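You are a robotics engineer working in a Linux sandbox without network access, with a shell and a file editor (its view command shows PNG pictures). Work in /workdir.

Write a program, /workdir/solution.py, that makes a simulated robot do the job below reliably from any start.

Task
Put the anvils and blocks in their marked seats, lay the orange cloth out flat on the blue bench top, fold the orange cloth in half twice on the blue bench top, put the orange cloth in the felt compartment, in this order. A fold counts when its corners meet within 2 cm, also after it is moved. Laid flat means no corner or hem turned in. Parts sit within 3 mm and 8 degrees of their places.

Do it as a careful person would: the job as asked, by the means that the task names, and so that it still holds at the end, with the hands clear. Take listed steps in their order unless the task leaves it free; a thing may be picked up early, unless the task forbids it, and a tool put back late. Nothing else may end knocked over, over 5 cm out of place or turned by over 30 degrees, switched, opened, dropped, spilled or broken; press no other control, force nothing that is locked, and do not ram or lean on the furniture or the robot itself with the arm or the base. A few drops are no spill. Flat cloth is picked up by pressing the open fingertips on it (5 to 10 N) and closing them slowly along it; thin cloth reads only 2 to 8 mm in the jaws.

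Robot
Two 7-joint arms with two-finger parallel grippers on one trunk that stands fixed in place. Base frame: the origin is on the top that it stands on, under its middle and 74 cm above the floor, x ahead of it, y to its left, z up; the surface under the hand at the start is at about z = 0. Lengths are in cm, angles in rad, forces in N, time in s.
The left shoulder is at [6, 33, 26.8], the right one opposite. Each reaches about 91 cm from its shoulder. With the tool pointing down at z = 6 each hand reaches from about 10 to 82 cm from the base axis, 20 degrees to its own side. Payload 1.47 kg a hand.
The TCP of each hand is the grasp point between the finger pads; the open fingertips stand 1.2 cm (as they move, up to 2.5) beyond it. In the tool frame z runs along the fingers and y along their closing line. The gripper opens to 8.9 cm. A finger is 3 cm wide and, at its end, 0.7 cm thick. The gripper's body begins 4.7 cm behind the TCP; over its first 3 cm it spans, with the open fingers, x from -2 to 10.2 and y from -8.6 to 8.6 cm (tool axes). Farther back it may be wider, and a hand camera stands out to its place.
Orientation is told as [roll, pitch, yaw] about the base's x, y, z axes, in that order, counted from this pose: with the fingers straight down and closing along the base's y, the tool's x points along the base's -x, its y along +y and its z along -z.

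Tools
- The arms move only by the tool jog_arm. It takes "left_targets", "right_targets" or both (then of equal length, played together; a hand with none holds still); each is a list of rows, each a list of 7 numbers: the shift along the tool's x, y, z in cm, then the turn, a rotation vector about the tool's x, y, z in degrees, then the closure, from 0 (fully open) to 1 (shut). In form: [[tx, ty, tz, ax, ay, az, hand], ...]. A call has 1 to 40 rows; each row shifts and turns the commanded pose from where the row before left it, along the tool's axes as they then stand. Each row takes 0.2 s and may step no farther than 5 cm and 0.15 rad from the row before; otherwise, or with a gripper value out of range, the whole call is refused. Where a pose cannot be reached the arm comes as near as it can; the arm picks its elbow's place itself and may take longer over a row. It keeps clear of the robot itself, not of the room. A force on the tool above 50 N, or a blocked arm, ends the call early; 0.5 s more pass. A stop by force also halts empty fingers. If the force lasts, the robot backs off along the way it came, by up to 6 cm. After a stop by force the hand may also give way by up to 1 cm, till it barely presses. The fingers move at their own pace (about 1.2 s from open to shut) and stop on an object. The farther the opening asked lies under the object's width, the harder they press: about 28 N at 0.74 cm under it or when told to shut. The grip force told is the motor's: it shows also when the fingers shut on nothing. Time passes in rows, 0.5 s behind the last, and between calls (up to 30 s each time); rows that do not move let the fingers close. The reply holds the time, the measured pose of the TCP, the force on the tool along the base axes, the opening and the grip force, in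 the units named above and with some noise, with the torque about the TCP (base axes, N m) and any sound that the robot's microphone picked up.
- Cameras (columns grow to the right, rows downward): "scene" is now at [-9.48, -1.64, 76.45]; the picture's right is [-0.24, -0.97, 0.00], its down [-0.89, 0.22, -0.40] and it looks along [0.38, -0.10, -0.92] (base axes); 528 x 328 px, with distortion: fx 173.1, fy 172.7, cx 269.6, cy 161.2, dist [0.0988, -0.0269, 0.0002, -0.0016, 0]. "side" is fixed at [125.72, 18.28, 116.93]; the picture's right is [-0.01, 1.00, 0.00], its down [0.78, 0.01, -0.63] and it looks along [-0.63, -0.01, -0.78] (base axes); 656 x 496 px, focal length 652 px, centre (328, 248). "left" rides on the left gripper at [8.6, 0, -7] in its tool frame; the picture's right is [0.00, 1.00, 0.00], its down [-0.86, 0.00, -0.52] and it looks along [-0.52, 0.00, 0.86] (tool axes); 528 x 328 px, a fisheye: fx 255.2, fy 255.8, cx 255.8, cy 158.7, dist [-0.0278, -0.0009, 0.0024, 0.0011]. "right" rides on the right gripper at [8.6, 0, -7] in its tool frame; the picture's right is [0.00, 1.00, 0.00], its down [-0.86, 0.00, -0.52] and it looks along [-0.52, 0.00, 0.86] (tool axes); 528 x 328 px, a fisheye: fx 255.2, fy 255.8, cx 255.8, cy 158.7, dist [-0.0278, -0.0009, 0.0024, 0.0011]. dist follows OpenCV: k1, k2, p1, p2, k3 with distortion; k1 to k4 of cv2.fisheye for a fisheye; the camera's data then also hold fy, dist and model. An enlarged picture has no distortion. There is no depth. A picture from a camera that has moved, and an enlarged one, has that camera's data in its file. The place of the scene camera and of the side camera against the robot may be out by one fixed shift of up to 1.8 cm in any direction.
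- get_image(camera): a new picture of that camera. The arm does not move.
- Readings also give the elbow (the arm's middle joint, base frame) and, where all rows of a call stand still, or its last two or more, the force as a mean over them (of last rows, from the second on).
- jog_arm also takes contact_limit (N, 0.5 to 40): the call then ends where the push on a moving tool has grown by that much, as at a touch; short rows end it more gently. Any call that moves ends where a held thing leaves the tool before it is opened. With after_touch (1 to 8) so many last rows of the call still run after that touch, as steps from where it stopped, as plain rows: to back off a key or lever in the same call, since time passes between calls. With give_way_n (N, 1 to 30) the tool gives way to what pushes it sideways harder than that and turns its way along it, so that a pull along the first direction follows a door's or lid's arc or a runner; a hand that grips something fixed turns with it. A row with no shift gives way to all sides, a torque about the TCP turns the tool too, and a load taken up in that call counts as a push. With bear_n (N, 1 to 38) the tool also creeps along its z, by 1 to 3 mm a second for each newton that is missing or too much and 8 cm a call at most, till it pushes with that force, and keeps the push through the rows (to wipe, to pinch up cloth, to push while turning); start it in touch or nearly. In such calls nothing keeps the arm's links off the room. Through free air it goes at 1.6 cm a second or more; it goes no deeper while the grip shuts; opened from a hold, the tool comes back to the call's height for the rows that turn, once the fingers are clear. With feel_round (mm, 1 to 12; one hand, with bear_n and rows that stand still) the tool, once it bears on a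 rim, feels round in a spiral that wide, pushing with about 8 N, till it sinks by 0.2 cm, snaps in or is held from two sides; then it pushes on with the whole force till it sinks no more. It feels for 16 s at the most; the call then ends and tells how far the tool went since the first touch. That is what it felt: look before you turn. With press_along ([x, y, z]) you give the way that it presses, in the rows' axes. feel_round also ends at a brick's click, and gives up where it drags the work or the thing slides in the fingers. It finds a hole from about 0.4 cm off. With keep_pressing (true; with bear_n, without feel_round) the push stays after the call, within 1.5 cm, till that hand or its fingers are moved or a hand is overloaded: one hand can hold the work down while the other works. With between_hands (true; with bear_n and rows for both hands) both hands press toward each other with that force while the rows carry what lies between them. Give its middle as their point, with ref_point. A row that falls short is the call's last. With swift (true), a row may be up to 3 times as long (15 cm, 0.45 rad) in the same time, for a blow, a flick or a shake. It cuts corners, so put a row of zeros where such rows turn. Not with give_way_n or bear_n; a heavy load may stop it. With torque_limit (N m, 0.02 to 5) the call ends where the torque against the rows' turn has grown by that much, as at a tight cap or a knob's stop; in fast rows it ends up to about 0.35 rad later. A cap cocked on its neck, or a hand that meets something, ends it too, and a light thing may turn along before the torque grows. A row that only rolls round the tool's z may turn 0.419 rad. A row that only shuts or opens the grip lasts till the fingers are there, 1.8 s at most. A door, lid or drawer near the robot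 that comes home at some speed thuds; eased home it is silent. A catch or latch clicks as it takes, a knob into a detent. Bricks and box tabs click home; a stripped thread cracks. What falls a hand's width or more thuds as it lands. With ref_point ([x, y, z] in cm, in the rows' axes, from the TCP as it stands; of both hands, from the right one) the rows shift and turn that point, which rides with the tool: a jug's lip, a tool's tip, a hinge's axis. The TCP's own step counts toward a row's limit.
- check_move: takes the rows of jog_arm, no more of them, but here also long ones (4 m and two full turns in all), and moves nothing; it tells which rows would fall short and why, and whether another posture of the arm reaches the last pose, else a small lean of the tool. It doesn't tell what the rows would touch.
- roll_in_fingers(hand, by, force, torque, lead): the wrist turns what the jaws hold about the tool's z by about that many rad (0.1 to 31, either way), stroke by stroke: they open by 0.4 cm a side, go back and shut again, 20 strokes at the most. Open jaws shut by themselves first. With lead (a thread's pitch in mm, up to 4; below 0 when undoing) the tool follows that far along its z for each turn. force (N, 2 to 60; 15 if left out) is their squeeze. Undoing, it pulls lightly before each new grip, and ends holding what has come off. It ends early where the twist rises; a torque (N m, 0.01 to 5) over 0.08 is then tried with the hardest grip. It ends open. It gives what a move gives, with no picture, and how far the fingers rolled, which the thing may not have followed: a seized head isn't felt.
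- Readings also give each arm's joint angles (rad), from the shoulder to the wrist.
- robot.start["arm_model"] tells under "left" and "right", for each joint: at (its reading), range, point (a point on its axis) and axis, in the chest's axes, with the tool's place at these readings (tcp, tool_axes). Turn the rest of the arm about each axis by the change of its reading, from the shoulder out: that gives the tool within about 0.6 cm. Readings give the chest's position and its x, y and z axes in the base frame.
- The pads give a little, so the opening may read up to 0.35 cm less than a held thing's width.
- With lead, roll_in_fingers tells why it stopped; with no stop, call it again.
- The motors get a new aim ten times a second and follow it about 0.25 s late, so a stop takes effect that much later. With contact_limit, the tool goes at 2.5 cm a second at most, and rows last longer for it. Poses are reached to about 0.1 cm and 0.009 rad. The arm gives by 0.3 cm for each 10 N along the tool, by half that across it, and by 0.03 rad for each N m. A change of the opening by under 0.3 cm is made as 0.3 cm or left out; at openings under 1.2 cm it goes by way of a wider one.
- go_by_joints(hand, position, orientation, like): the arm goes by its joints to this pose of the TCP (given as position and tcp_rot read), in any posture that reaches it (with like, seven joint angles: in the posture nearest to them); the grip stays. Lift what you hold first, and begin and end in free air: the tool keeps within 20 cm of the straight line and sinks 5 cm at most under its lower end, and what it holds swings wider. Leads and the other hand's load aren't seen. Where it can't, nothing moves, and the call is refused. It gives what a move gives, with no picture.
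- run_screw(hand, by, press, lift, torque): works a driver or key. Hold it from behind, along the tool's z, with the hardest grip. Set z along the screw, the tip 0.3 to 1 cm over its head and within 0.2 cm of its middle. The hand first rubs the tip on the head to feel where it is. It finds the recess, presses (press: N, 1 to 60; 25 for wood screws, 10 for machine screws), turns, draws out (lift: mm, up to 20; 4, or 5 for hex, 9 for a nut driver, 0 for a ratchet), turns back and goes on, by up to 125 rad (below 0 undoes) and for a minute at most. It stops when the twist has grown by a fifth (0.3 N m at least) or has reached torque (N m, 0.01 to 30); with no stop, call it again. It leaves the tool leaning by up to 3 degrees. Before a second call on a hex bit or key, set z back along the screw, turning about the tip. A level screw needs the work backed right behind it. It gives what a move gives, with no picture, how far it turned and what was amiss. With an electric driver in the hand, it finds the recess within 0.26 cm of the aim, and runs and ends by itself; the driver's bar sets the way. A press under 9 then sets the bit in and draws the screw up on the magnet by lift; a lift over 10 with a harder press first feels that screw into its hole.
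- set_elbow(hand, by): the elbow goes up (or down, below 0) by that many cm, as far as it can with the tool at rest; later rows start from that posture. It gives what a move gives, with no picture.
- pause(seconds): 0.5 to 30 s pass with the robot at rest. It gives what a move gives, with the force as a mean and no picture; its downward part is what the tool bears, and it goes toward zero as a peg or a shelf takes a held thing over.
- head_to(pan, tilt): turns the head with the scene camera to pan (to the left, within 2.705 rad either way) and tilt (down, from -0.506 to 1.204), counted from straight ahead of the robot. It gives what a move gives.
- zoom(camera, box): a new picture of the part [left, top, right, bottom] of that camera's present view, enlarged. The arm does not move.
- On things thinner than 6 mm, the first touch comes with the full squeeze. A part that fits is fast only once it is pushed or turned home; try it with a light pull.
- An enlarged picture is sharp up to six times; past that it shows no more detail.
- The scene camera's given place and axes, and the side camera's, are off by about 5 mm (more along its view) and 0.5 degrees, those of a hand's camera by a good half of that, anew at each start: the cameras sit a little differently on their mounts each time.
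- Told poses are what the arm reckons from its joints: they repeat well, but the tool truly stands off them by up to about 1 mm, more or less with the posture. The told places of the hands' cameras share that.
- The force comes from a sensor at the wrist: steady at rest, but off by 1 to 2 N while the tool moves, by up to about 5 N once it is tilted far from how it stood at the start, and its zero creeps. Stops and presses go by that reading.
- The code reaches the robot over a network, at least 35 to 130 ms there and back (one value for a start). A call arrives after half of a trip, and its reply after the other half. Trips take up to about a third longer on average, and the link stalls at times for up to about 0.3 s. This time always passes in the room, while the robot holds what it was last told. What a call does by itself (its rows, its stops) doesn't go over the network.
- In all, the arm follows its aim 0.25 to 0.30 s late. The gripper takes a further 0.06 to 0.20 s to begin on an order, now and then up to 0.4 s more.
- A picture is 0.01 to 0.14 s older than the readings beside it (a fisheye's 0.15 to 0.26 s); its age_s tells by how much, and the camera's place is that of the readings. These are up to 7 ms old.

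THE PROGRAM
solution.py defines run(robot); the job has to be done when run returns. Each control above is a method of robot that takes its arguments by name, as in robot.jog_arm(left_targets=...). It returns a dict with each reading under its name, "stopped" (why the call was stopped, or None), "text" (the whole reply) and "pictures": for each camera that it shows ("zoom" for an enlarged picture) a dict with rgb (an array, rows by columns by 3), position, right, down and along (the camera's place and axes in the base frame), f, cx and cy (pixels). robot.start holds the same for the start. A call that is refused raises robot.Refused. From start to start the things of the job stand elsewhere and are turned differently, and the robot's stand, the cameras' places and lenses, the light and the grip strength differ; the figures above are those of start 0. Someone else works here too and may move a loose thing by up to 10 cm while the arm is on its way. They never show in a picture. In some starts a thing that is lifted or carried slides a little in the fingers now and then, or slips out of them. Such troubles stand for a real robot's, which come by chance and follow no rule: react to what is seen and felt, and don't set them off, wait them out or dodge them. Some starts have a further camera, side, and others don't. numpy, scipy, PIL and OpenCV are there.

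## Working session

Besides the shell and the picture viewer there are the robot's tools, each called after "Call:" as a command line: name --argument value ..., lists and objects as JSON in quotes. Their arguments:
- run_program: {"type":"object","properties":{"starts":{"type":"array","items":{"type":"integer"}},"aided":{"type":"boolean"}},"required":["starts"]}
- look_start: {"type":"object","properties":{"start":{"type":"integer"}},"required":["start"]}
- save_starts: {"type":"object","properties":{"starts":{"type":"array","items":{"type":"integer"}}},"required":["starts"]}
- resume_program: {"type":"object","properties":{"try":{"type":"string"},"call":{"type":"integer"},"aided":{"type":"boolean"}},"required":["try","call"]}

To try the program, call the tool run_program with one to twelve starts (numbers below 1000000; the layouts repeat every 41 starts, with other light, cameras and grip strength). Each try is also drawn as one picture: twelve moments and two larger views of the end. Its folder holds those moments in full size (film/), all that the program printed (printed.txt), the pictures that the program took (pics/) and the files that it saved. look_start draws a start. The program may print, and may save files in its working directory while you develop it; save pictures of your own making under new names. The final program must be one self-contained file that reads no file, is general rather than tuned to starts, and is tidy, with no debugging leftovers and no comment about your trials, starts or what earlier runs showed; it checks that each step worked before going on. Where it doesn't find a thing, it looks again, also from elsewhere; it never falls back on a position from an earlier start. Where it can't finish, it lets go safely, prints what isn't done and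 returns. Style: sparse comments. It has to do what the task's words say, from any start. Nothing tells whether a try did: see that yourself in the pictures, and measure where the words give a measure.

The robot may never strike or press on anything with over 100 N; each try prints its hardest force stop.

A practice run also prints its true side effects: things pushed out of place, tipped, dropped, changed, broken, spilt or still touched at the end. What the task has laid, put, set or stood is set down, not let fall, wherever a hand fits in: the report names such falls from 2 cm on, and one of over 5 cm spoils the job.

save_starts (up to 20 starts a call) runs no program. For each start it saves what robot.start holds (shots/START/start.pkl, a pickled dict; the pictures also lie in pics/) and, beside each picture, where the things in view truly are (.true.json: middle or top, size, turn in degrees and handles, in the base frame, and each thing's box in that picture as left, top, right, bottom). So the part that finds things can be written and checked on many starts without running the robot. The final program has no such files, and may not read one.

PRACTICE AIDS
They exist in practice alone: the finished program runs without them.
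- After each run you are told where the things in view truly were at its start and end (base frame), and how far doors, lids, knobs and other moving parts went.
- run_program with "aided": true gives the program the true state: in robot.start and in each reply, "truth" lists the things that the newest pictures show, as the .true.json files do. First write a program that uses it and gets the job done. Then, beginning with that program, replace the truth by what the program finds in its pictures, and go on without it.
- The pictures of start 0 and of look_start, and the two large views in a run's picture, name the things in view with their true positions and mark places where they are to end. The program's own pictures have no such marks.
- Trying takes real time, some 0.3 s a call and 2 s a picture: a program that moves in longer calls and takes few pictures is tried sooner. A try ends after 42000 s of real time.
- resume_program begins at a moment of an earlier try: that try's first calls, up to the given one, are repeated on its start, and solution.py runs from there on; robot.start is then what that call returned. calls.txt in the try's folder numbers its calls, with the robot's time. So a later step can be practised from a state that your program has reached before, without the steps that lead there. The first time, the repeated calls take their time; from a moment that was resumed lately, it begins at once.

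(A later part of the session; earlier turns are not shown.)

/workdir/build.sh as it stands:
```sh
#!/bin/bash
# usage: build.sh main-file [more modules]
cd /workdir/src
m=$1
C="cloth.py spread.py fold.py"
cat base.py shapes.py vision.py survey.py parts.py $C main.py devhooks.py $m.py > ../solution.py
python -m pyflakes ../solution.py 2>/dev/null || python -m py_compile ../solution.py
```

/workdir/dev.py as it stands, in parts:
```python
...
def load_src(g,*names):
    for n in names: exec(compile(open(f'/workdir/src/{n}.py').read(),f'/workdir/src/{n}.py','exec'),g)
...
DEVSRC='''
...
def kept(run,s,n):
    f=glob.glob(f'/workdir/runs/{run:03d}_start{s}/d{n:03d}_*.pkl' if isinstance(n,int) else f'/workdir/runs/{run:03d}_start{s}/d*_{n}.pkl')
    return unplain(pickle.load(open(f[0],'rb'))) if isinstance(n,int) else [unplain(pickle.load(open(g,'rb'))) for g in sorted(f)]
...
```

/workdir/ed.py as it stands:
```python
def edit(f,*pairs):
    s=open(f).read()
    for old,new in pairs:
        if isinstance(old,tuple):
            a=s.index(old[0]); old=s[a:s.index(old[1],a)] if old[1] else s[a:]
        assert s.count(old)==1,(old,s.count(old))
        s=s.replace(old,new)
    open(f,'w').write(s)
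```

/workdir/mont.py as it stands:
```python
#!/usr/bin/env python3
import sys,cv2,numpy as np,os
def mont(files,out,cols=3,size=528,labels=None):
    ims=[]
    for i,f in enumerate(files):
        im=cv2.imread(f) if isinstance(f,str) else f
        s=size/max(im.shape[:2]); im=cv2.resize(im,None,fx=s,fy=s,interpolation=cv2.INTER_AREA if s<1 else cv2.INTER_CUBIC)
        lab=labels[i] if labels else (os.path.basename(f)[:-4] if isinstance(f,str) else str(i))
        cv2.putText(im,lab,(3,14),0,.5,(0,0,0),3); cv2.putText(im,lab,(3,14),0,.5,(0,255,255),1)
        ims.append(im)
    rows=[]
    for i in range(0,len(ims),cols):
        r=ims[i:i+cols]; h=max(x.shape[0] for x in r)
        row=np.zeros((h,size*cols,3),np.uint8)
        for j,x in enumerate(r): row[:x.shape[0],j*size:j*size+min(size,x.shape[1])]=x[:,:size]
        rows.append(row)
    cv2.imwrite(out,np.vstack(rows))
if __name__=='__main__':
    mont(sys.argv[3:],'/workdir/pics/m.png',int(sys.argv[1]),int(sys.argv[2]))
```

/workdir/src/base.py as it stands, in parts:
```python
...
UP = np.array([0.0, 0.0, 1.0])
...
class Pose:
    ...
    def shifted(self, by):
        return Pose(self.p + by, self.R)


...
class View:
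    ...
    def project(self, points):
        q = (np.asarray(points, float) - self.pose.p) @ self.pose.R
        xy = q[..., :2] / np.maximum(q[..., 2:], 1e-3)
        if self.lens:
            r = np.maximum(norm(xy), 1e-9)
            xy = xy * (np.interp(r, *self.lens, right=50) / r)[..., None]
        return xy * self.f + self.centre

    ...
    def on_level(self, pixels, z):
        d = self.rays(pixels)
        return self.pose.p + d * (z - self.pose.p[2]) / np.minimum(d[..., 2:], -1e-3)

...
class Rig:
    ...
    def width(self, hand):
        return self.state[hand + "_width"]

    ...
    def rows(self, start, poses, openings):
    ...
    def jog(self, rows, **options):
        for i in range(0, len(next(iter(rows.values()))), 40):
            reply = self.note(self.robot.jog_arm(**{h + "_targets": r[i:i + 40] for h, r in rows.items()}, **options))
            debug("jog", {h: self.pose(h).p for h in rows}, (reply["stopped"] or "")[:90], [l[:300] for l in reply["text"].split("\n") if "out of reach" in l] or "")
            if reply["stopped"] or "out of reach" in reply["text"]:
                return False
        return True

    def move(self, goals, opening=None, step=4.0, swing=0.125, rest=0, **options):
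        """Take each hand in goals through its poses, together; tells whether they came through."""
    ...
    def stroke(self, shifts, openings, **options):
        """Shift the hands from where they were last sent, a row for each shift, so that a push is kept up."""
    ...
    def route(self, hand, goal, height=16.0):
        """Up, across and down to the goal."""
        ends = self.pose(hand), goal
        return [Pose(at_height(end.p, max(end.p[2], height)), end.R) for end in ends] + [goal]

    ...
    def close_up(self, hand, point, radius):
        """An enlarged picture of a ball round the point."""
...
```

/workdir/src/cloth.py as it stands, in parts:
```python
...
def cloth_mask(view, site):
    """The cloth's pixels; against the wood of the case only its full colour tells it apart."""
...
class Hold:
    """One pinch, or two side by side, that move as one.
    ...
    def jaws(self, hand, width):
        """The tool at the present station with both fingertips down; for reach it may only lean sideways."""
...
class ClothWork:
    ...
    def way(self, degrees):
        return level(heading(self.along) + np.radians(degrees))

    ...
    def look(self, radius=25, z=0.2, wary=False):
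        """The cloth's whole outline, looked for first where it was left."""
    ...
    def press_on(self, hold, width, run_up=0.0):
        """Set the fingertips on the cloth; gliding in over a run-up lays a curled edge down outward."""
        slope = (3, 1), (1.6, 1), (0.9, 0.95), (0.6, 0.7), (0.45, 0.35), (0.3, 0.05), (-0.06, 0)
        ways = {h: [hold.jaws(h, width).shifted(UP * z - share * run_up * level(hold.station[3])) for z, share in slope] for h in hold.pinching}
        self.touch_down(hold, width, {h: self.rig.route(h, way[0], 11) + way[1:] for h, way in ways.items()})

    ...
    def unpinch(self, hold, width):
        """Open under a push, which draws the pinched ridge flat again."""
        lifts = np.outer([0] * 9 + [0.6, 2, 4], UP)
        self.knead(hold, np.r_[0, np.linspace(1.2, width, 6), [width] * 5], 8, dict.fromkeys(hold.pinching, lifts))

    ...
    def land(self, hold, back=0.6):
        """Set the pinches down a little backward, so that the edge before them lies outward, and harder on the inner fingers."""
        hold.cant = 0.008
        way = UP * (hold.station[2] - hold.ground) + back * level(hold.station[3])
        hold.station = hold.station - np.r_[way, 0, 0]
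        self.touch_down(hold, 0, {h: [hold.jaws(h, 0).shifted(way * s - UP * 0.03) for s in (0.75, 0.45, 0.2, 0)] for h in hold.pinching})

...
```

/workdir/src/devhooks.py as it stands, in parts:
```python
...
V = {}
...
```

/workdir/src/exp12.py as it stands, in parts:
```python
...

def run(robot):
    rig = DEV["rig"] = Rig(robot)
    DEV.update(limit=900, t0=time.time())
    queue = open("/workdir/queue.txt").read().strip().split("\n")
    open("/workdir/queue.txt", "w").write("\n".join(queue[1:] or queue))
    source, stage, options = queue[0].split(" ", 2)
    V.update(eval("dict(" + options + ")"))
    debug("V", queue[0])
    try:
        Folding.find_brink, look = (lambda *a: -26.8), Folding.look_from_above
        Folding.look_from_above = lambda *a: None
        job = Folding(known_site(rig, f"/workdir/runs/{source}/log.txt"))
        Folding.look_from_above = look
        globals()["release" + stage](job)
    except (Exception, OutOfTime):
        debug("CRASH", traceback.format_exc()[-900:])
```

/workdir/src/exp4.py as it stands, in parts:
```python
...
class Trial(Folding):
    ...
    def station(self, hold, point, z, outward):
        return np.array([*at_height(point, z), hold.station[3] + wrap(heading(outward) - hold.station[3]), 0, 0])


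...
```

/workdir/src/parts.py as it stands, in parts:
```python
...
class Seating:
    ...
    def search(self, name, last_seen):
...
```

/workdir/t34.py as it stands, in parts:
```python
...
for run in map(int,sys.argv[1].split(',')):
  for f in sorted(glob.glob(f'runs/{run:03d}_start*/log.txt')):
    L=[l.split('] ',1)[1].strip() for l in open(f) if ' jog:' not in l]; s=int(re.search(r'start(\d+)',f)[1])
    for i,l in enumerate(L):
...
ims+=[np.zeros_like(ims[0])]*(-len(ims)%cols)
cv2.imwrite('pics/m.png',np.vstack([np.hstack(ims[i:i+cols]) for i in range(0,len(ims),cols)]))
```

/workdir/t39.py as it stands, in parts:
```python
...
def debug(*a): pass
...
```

```bash
cd /workdir; cat t34.py; cat > t43.py <<'EOF'
"""t43.py runs size: packet before and after each stow (top views)"""
from dev import *
import cv2,re
load_src(globals(),"base","shapes"); exec(DEVSRC)
size=int(sys.argv[2]); A=[]
for run in sys.argv[1].split(','):
  run=int(run)
  for f in sorted(glob.glob(f'runs/{run:03d}_start*/log.txt'),key=lambda f:int(re.search(r'start(\d+)',f)[1])):
    L=[l.split('] ',1)[1].strip() for l in open(f) if '] ' in l]; s=int(re.search(r'start(\d+)',f)[1])
    for i,l in enumerate(L):
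        if l=='ACT: st':
            j=next((k for k in range(i+1,len(L)) if L[k].startswith(('TROUBLE','STOWED','CRASH'))),len(L))
            if not any(t.startswith('front') for t in L[i:j]): continue
            a=[k for k in range(i,j) if L[k].startswith('look')][0]
            fr=max(k for k in range(i,j) if L[k].startswith('front'))
            b=next((k for k in range(fr,len(L)) if L[k].startswith('look')),None)
            if b is None: continue
            pair=[]
            for k in (a,b):
                n=int(re.search(r'#(\d+)',L[k])[1]); d=kept(run,s,n); v=d['view']; c=d['case']
                mid=(d['outline'].min(0)+d['outline'].max(0))/2+[0,0,d['z']]
                g=(np.stack(np.meshgrid(np.arange(size),np.arange(size)),-1)/size-.5)*22
                P=mid+g[...,:1]*c.R[:,0]-g[...,1:]*c.R[:,1]
                px=np.float32(v.project(P)); im=cv2.remap(v.rgb[...,::-1],px[...,0],px[...,1],cv2.INTER_CUBIC)
                cv2.putText(im,f'{s}#{n}',(2,12),0,.45,(0,255,255),1); pair.append(im)
            A.append(np.hstack(pair))
n=1800//(2*size); A+= [np.zeros_like(A[0])]*(-len(A)%n)
cv2.imwrite('pics/m.png',np.vstack([np.hstack(A[i:i+n]) for i in range(0,len(A),n)]))
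EOF
python t43.py 49 300
```

```text
"""t34.py runs size : the look after each fold 2, cropped"""
from dev import *
import re,cv2
load_src(globals(),"base","shapes","vision"); exec(DEVSRC)
ims=[];size=int(sys.argv[2]); back=int(sys.argv[3]) if len(sys.argv)>3 else 0
for run in map(int,sys.argv[1].split(',')):
  for f in sorted(glob.glob(f'runs/{run:03d}_start*/log.txt')):
    L=[l.split('] ',1)[1].strip() for l in open(f) if ' jog:' not in l]; s=int(re.search(r'start(\d+)',f)[1])
    for i,l in enumerate(L):
        if l.startswith('joints'):
            t=next((t for t in L[i:] if t.startswith('look')),None)
            if not t: continue
            n=int(re.search(r'#(\d+)',t)[1]); d=kept(run,s,n); v=d['view']; c=np.mean(d['outline'],0)
            a=max(j for j in range(i) if L[j]=='ACT: f2'); cl=[x for x in L[a:i] if x.startswith('closed')][-1].split()[1]; w=[x for x in L[a:i] if x.startswith('pinched')][-1].split()[1]
            p=v.project(c); r=11.5*v.f[0]/norm(c-v.pose.p); k=size/2/r
            im=cv2.warpAffine(v.rgb[...,::-1],np.float32([[k,0,size/2-k*p[0]],[0,k,size/2-k*p[1]]]),(size,size),flags=cv2.INTER_CUBIC)
            cv2.putText(im,f'{run} {s}#{n} g{cl} {w}',(2,12),0,.42,(0,255,255),1); ims.append(im)
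cols=1560//size
ims+=[np.zeros_like(ims[0])]*(-len(ims)%cols)
cv2.imwrite('pics/m.png',np.vstack([np.hstack(ims[i:i+cols]) for i in range(0,len(ims),cols)]))
```

View /workdir/pics/m.png

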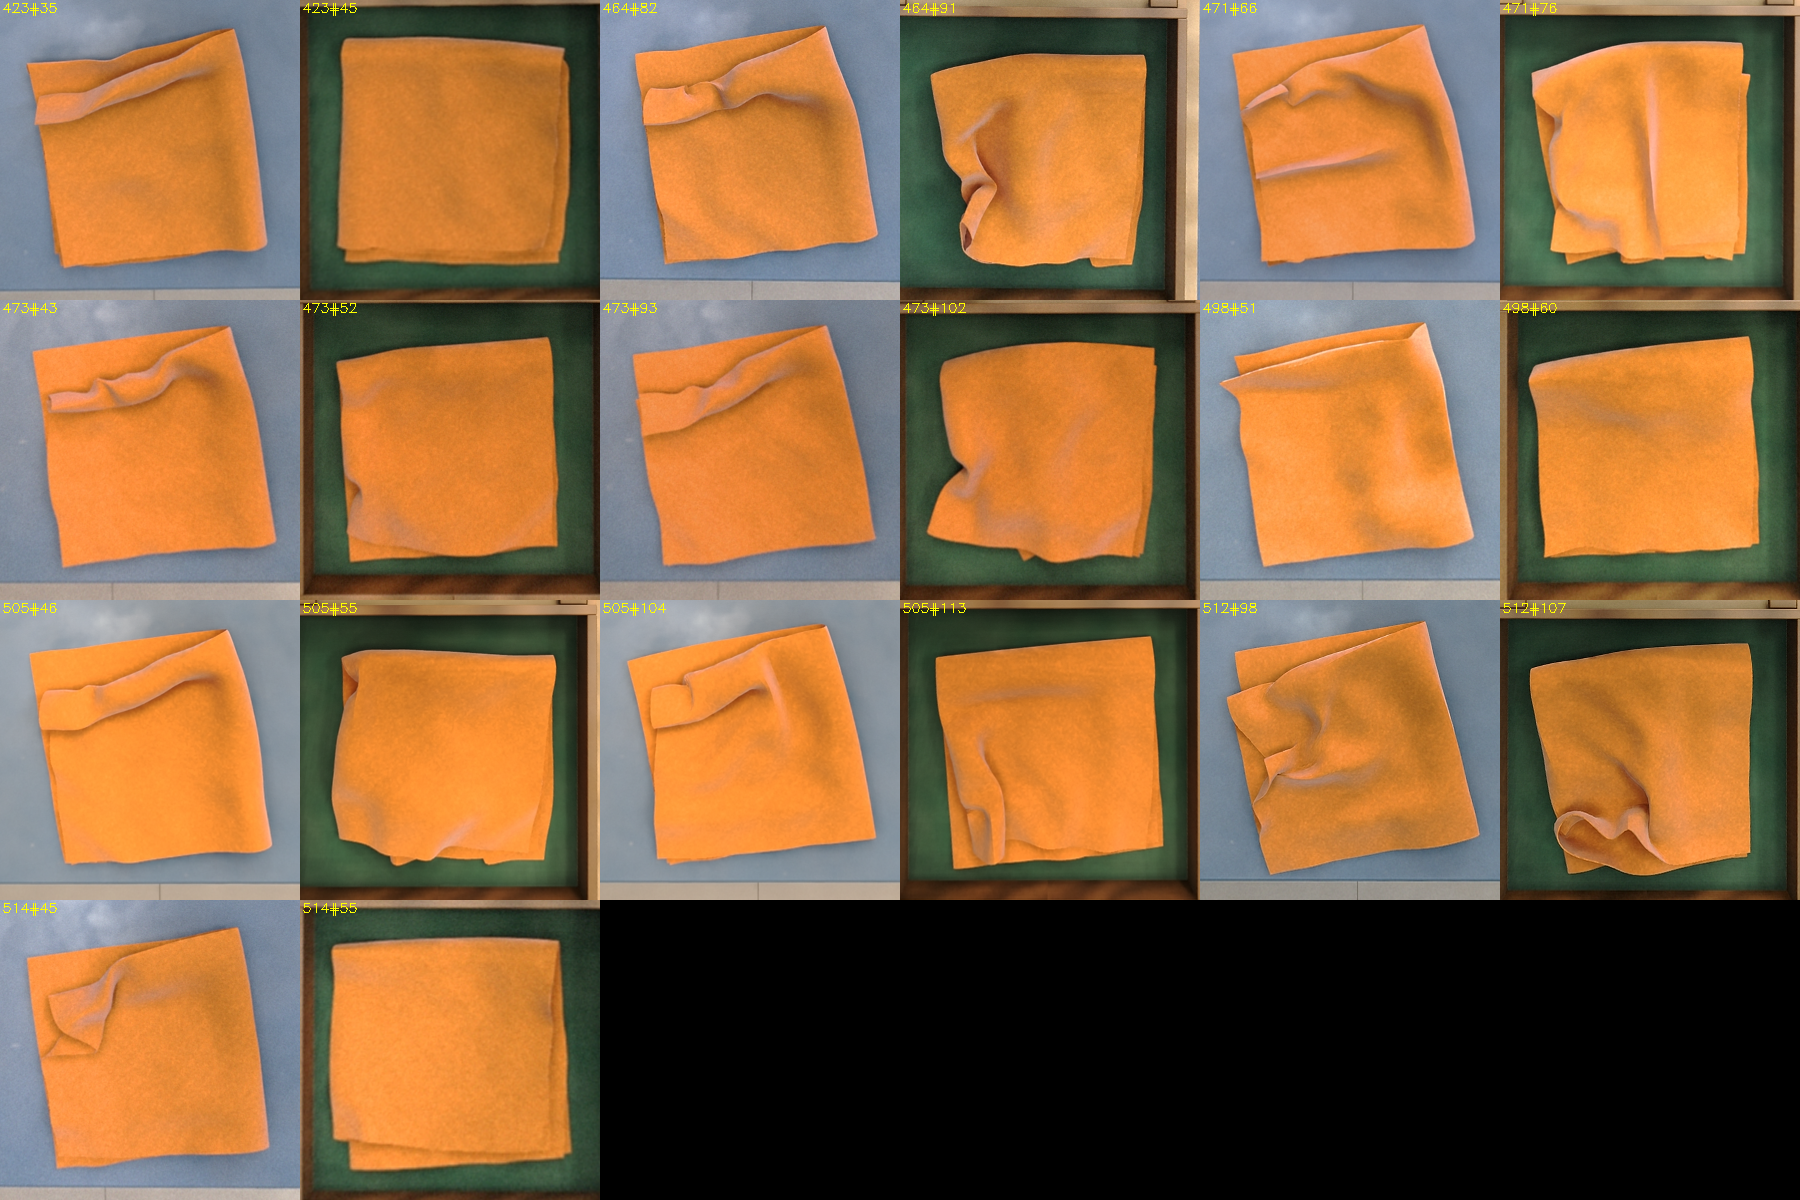

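```bash
cd /workdir; cat > t44.py <<'EOF'
import sys,glob,re
for run in sys.argv[1].split(','):
  for f in sorted(glob.glob(f'runs/{int(run):03d}_start*/log.txt'),key=lambda f:int(re.search(r'start(\d+)',f)[1])):
    L=[l.split('] ',1)[1].strip() for l in open(f) if '] ' in l and ' jog:' not in l]; s=re.search(r'start(\d+)',f)[1]
    for i,l in enumerate(L):
        if l=='ACT: f2':
            j=next((k for k in range(i+1,len(L)) if L[k].startswith(('TROUBLE','joints','CRASH'))),len(L))
            c=[t.split(': ')[1] for t in L[i:j] if t.startswith(('closed','pinched'))]
            d=[re.findall(r"\(\(\[(.*?)\]\), \(\[(.*?)\]",t) for t in L[i:j] if t.startswith('down')]
            if c: print(run,s,' '.join(c), '|', L[j][:40] if j<len(L) and not L[j].startswith('joints') else '')
EOF
python t44.py 43,46,48 | cut -c1-220; grep -n "def take_end" -A32 fold_v8.txt src/fold_v8.txt 2>/dev/null | cut -d- -f3- | cut -c1-170; ls *.txt src/*.txt
```

```text
43 44 3.10 [(0.0, 5.5)] [0.0] [0.01] | TROUBLE: the fingers did not catch the c
43 44 3.10 [(0.23, 5.8)] [0.21] [0.0] | 
43 44 3.10 [(0.0, 5.7)] [0.0] [0.0] | TROUBLE: the fingers did not catch the c
43 48 3.10 [(0.59, 5.9)] [0.2] [0.0] | 
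43 95 3.10 [(0.2, 7.4)] [0.2] [0.01] | 
43 95 3.10 [(0.0, 6.6)] [0.0] [0.01] | TROUBLE: the fingers did not catch the c
43 102 3.10 [(0.0, 5.4)] [0.0] [0.0] | TROUBLE: the fingers did not catch the c
43 102 3.10 [(0.0, 5.4)] [0.0] [0.0] | TROUBLE: the fingers did not catch the c
43 104 3.10 [(0.0, 6.5)] [0.0] [0.0] | TROUBLE: the fingers did not catch the c
43 111 3.10 [(0.2, 6.7)] [0.2] [0.01] | 
43 111 3.10 [(0.0, 5.4)] [0.0] [0.0] | TROUBLE: the fingers did not catch the c
43 129 3.10 [(0.39, 6.3)] [0.2] [0.0] | 
43 129 3.10 [(0.0, 5.1)] [0.0] [0.01] | TROUBLE: the fingers did not catch the c
43 143 3.10 [(0.13, 5.7)] [0.08] [0.0] | TROUBLE: the fingers did not catch the c
43 143 3.10 [(0.08, 4.5)] [0.08] [0.0] | TROUBLE: the fingers did not catch the c
43 143 3.10 [(0.21, 8.5)] [0.21] [0.0] | CRASH: OutOfTime
43 145 3.10 [(0.15, 6.4)] [0.08] [0.0] | TROUBLE: the fingers did not catch the c
46 170 3.10 [(0.23, 5.7)] [0.23] [0.07] | 
46 177 3.10 [(0.21, 6.6)] [0.21] [0.07] | 
46 177 3.10 [(0.0, 6.7)] [0.0] [0.06] 3.50 [(0.0, 6.4)] [0.0] [0.08] 3.40 [(0.0, 7.3)] [0.0] [0.01] | TROUBLE: the left hand did not catch the
46 184 3.10 [(0.19, 7.1)] [0.19] [0.06] | 
46 184 3.10 [(0.0, 6.2)] [0.0] [0.06] 3.50 [(0.0, 5.9)] [0.0] [0.08] 3.40 [(0.26, 6.3)] [0.26] [0.0] | 
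46 211 3.10 [(0.0, 5.3)] [0.0] [0.06] 3.50 [(0.23, 5.3)] [0.21] [0.08] | 
46 218 3.10 [(0.73, 7.9)] [0.21] [0.06] | 
46 218 3.10 [(0.0, 7.0)] [0.0] [0.06] 3.50 [(0.0, 6.2)] [0.0] [0.08] 3.40 [(0.23, 7.8)] [0.23] [0.01] | 
46 225 3.10 [(0.0, 6.3)] [0.0] [0.06] 3.50 [(0.0, 5.3)] [0.0] [0.08] 3.40 [(0.21, 6.1)] [0.21] [0.0] | 
46 225 3.10 [(0.0, 6.6)] [0.0] [0.06] | CRASH: OutOfTime
46 227 3.10 [(0.53, 7.1)] [0.19] [0.06] | 
46 227 3.10 [(0.0, 6.4)] [0.0] [0.06] 3.50 [(0.0, 6.4)] [0.0] [0.09] 3.40 [(0.19, 5.6)] [0.19] [0.01] | 
46 252 3.10 [(0.12, 6.4)] [0.08] [0.06] 3.50 [(0.0, 4.9)] [0.0] [0.08] 3.40 [(0.2, 5.1)] [0.2] [0.01] | 
46 252 3.10 [(0.0, 5.7)] [0.0] [0.06] 3.50 [(0.08, 5.6)] [0.04] [0.08] 3.40 [(0.48, 5.6)] [0.23] [0.0] | 
46 259 3.10 [(0.77, 6.9)] [0.2] [0.06] | 
46 266 3.10 [(0.0, 5.4)] [0.0] [0.06] 3.50 [(0.0, 5.8)] [0.0] [0.08] 3.40 [(0.27, 7.1)] [0.27] [0.01] | 
46 266 3.10 [(0.0, 6.1)] [0.0] [0.06] 3.50 [(0.0, 5.4)] [0.0] [0.07] 3.40 [(0.2, 5.9)] [0.2] [0.0] | CRASH: OutOfTime
46 268 3.10 [(0.16, 5.7)] [0.16] [0.07] | 
46 309 3.10 [(0.17, 6.1)] [0.17] [0.06] | 
48 293 3.00 [(0.0, 6.5)] [0.0] [0.0] 3.70 [(0.21, 6.9)] [0.21] [0.01] | 
48 293 3.00 [(0.0, 5.6)] [0.0] [0.0] 3.70 [(0.36, 6.8)] [0.36] [0.0] | 
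48 300 3.00 [(0.0, 6.0)] [0.0] [0.0] 3.70 [(0.2, 6.1)] [0.2] [0.0] | 
48 300 3.00 [(0.0, 7.1)] [0.0] [0.0] 3.70 [(0.2, 6.7)] [0.2] [0.0] | 
48 307 3.40 [(0.17, 7.3)] [0.17] [0.0] | 
48 307 3.40 [(0.0, 5.0)] [0.0] [0.0] 3.70 [(0.21, 5.5)] [0.21] [0.01] | 
48 341 3.00 [(0.15, 6.9)] [0.15] [0.01] | 
48 350 3.00 [(0.0, 5.8)] [0.0] [0.0] 3.70 [(0.0, 5.9)] [0.0] [0.0] 4.10 [(0.27, 7.0)] [0.23] [0.01] | 
48 375 3.40 [(0.0, 6.2)] [0.0] [0.01] 3.70 [(0.15, 5.9)] [0.15] [0.01] | 
48 382 3.00 [(0.0, 6.0)] [0.0] [0.01] 3.70 [(0.2, 7.0)] [0.2] [0.01] | 
48 389 3.40 [(0.0, 4.7)] [0.0] [0.0] 3.70 [(0.68, 5.7)] [0.65] [0.01] | 
48 432 3.40 [(0.0, 6.4)] [0.0] [0.0] 3.70 [(0.0, 5.8)] [0.0] [0.0] 4.10 [(0.48, 7.2)] [0.18] [0.0] | 
src/fold_v8.txt:255:    def take_end(self, outline):
        """Turn the strip to lie across the bench and take hold of its end; gives the hold and the far open corner."""
        rig = self.rig
        corner, width = self.clasp(outline, 2, self.across, [8.5, 14.5, 0], -1, self.way(10), 0, (BITE, FINGER_IN))
        along, forward = corner.R[:, 0], corner.R[:, 1]
        rig.move({"right": clasp_pose(corner([BITE + 0.6, FINGER_IN + 0.3, 1.4]), -along, CARRY_PITCH)})
        rig.stroke(dict.fromkeys(HANDS, np.outer(np.linspace(0, 7, 12), forward)), dict(left=[7.0] * 12, right=[0] * 12))
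        rig.stroke({"left": np.outer([0.5, 1.5, 4], UP)}, [7.0] * 3)
        corner = corner.shifted(7 * forward)
        debug("peek", self, corner([8, 15, 0]), self.site.case.inv()(corner.p))
        self.last_seen = corner([8, 15, 0])
        for inset, gape, cant in ((2.6, 3.1, V.get("cant", -0.06)), (3.0, 3.5, -0.08), (3.9, 3.4, 0)):
            hold = Flip(rig, corner, width - inset, gape, cant)
            try:
                self.pinch(hold, 0.9)
                debug("hand", dict(keep=1, view=rig.close_up("left", hold.station[:3], 5)))
                return hold, corner.shifted(CLOTH_SIDE * forward)
            except Trouble as trouble:
                print(trouble)
                debug("hand", dict(keep=1, view=rig.close_up("left", hold.station[:3], 5)))
        raise Trouble("the left hand did not catch the first fold")

    def stroke_out(self, hold):
        """While the right hand pins the turned end, the left lets go and strokes it flat toward the spine."""
        rig, along = self.rig, level(hold.station[3])
        tool, mouth = rig.pose("left"), at_height(hold.station[:3], 0)
        way = [(0, 1.0, 0), (0, 0.8, 1.2), (-0.2, 0.8, 2.2), (-0.4, 0.8, 3), (-0.5, 0.6, 3), (-0.5, 0.4, 3), (-0.5, 0.2, 3),
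               *[(by, 0.2, 3) for by in (-0.5, *np.linspace(-0.5, 2.6, 8), 2.6)]]
        left = [tips_at(mouth + along * (by + w / 2) + UP * z, tool_axes(tool_yaw(tool.R)), w).p - tool.p for by, z, w in way]
        rig.stroke(dict(left=left, right=np.outer(np.minimum(np.arange(len(way)) / 5, 1), -0.7 * UP)),
                   dict(left=[w for *_, w in way], right=[0] * len(way)))

    def second_fold(self, outline):
a.txt
args.txt
b.txt
queue.txt
src/cloth_v1.txt
src/cloth_v2.txt
src/cloth_v3.txt
src/cloth_v4.txt
src/cloth_v5.txt
src/cloth_v6.txt
src/fold_v10.txt
src/fold_v6.txt
src/fold_v7.txt
src/fold_v8.txt
src/fold_v9.txt
src/spread_v6.txt
```

```bash
cd /workdir; python - <<'EOF'
from ed import edit
edit('src/exp12.py',('def run(robot):','''def release5(self):
    rig = self.rig
    along = self.way(9.33)
    forward = np.cross(UP, along)
    spine = self.site.case([57.11, -20.03, 0])
    for k, (inset, gape, dz, dynamic, sweep, force) in enumerate(V["trials"]):
        guess = spine + forward * (2 + 3.7 * k)
        hold = Hold(rig, {"left": (guess - along * inset, along)}, [1], gape, sweep)
        rig.move({"left": rig.route("left", hold.jaws("left", 7).shifted(7 * UP), 7)}, 7, step=4.8, swing=0.14, rest=3)
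        view = rig.close_up("left", guess, 5)
        q = (view.on_level(np.argwhere(cloth_mask(view, self.site))[:, ::-1], 0.15) - guess) @ np.array([along, forward]).T
        off = np.percentile(q[(np.abs(q[:, 1]) < 1.4) & (q[:, 0] > -1.5), 0], 99.3)
        guess = guess + along * off
        hold = Hold(rig, {"left": (guess - along * (inset - (1 - sweep) * gape / 2), along)}, [1], gape, sweep)
        cant = lambda w: -min(dz / ((w if dynamic else gape) + 0.7), 0.2)
        hold.cant = cant(gape)
        self.press_on(hold, gape)
        start, extra = hold.jaws("left", gape), UP * 0.05 * (force + hold.idle["left"] - rig.force("left")[2])
        widths = np.r_[np.linspace(gape, 0, int(2 * gape) + 1), 0, 0]
        poses = []
        for w in widths:
            hold.cant = cant(w)
            poses.append(hold.jaws("left", w).shifted(-extra))
        rig.opening["left"] = 0
        rig.jog({"left": rig.rows(start, poses, widths)})
        closed = rig.width("left"), float(rig.force("left")[2])
        rig.stroke({"left": np.outer([0.4, 1.0, 1.7], UP)}, [0] * 3)
        debug("hand", dict(keep=1, view=rig.close_up("left", guess - along * 2, 4)), (inset, gape, dz, dynamic, sweep, force), float(off), *closed, "WIDTH", rig.width("left"))
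        hold.station[2] += 1.2
        hold.sweep = 1
        self.land(hold, 0)
        self.unpinch(hold, gape)
    self.last_seen = spine + forward * 15 - along * 8
    self.look(20, 0.3)


def run(robot):'''))
EOF
./build.sh exp12; cat > queue.txt <<'EOF'
049_start473 5 trials=[(2.9,3.3,.2,1,1,9),(2.6,3.1,.23,0,1,9),(2.9,3.3,.1,1,1,9),(2.9,3.3,.3,1,1,9),(3.3,3.6,.2,1,1,9),(2.9,3.3,.2,1,0,9),(2.9,3.3,.12,1,1,15),(3.4,3.2,0,0,1,9)]
EOF
```

```text
(no output)
```

Call:
resume_program --try "049_start473" --call 135 --aided true

```text
start 473: the program ran to its end; ended at 409 s after 68 calls; force stops 0; side effects: none; picture: runs/059_start473/film.png
truly, at the start (base frame, cm): flat anvil middle [45.7, -16.2, 1.6], turned 62.0 degrees; vee anvil middle [30.9, -23.8, 3.5], turned 45.0 degrees; steel hardness block middle [26.2, -29.5, 2.1], turned 12.0 degrees; brass hardness block middle [38.8, -20.4, 2.1], turned 39.0 degrees; orange cloth middle [51.7, 15.5, 2.2], its own corners [[44.2, 17.2, 0.4], [56.2, 23.8, 1.3], [50.1, 22.5, 4.5], [49.0, 7.4, 0.1]], 23% lying open; blue bench top top [24.7, 8.5, 0.0], turned 45.0 degrees; felt compartment top [18.6, -6.5, 1.8], turned 45.0 degrees; anvil case middle [20.6, -8.6, 2.7], turned 45.0 degrees; anvil case work board middle [23.0, -11.0, 1.7], turned 45.0 degrees
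truly, at the end (base frame, cm): flat anvil middle [45.7, -16.2, 1.6], turned 62.0 degrees; vee anvil middle [30.9, -23.8, 3.5], turned 45.0 degrees; steel hardness block middle [26.2, -29.5, 2.1], turned 12.0 degrees; brass hardness block middle [38.8, -20.4, 2.1], turned 39.0 degrees; orange cloth middle [58.5, 20.8, 0.4], its own corners [[41.7, 25.3, 0.4], [65.6, 5.5, 0.1], [65.8, 5.9, 0.8], [42.6, 26.0, 0.4]], 48% lying open; blue bench top top [24.7, 8.5, 0.0], turned 45.0 degrees; felt compartment top [18.6, -6.5, 1.8], turned 45.0 degrees; anvil case middle [20.6, -8.6, 2.7], turned 45.0 degrees; anvil case work board middle [23.0, -11.0, 1.7], turned 45.0 degrees
```

```bash
cd /workdir; grep -a "WIDTH\|CRASH\|down" runs/059_start473/log.txt | cut -c1-200; python - <<'EOF'
import glob,pickle,cv2,numpy as np
ims=[cv2.resize(pickle.load(open(f,'rb'))['view']['rgb'][...,::-1],(360,360),interpolation=cv2.INTER_AREA) for f in sorted(glob.glob('runs/059_start473/d0*.pkl'))]
ims+=[np.zeros_like(ims[0])]*(-len(ims)%5)
cv2.imwrite('pics/m.png',np.vstack([np.hstack(ims[i:i+5]) for i in range(0,len(ims),5)]))
EOF
```

```text
[296 55] down: {'left': (([-0.9,  0.1,  2.6]), ([-0.01,  0.02, -0.01]))} [np.float64(0.0)]
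[300 88] hand: #1 (2.9, 3.3, 0.2, 1, 1, 9) 0.04 0.23 5.60 WIDTH 0.23
[302 104] down: {'left': (([-0.2, -0.1,  3.6]), ([ 0.03,  0.06, -0.  ]))} [np.float64(-0.4)]
[310 165] down: {'left': (([-1.1,  0.5,  3.5]), ([-0.01,  0.09, -0.02]))} [np.float64(-0.1)]
[314 204] hand: #2 (2.6, 3.1, 0.23, 0, 1, 9) -0.49 0.27 6.30 WIDTH 0.20
[316 221] down: {'left': (([-0.6,  0. ,  3.5]), ([0.03, 0.04, 0.  ]))} [np.float64(-0.1)]
[324 274] down: {'left': (([-0.7,  0.2,  3.6]), ([0.05, 0.04, 0.01]))} [np.float64(0.0)]
[328 311] hand: #3 (2.9, 3.3, 0.1, 1, 1, 9) -0.69 0.20 6.90 WIDTH 0.20
[330 329] down: {'left': (([-0.7,  0.5,  3.7]), ([0.1 , 0.  , 0.01]))} [np.float64(-0.7)]
[339 387] down: {'left': (([-1.7,  0.5,  3.3]), ([-0.07,  0.1 , -0.04]))} [np.float64(-0.1)]
[342 419] hand: #4 (2.9, 3.3, 0.3, 1, 1, 9) -0.20 0.20 6.90 WIDTH 0.20
[344 435] down: {'left': (([-0.6,  0.1,  2.7]), ([0.04, 0.03, 0.01]))} [np.float64(0.0)]
[352 493] down: {'left': (([-1.6, -0.1,  3.1]), ([-0.1 ,  0.06, -0.02]))} [np.float64(-0.2)]
[356 522] hand: #5 (3.3, 3.6, 0.2, 1, 1, 9) -0.03 0.23 6.30 WIDTH 0.23
[358 539] down: {'left': (([-1. , -0.2,  3.4]), ([-0.03,  0.05,  0.01]))} [np.float64(-0.2)]
[366 589] down: {'left': (([-0.9, -0.5,  2.4]), ([-0.08,  0.12, -0.03]))} [np.float64(0.0)]
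[370 619] hand: #6 (2.9, 3.3, 0.2, 1, 0, 9) 0.33 0.35 8.50 WIDTH 0.35
[372 635] down: {'left': (([-0.5, -0.3,  3.8]), ([0.03, 0.05, 0.01]))} [np.float64(-0.7)]
[380 692] down: {'left': (([-0.8,  0.2,  2.7]), ([-0.01, -0.04,  0.  ]))} [np.float64(-0.4)]
[384 724] hand: #7 (2.9, 3.3, 0.12, 1, 1, 15) 2.56 0.23 11.60 WIDTH 0.23
[386 740] down: {'left': (([-0.9, -0.2,  4. ]), ([0.01, 0.05, 0.01]))} [np.float64(-0.3)]
[394 797] down: {'left': (([-0.6, -0.3,  5.7]), ([0.07, 0.1 , 0.01]))} [np.float64(-0.2)]
[398 826] hand: #8 (3.4, 3.2, 0, 0, 1, 9) 2.21 0.39 8.60 WIDTH 0.35
[400 841] down: {'left': (([-0.7, -0.2,  4. ]), ([ 0.03, -0.01,  0.01]))} [np.float64(-0.3)]
```

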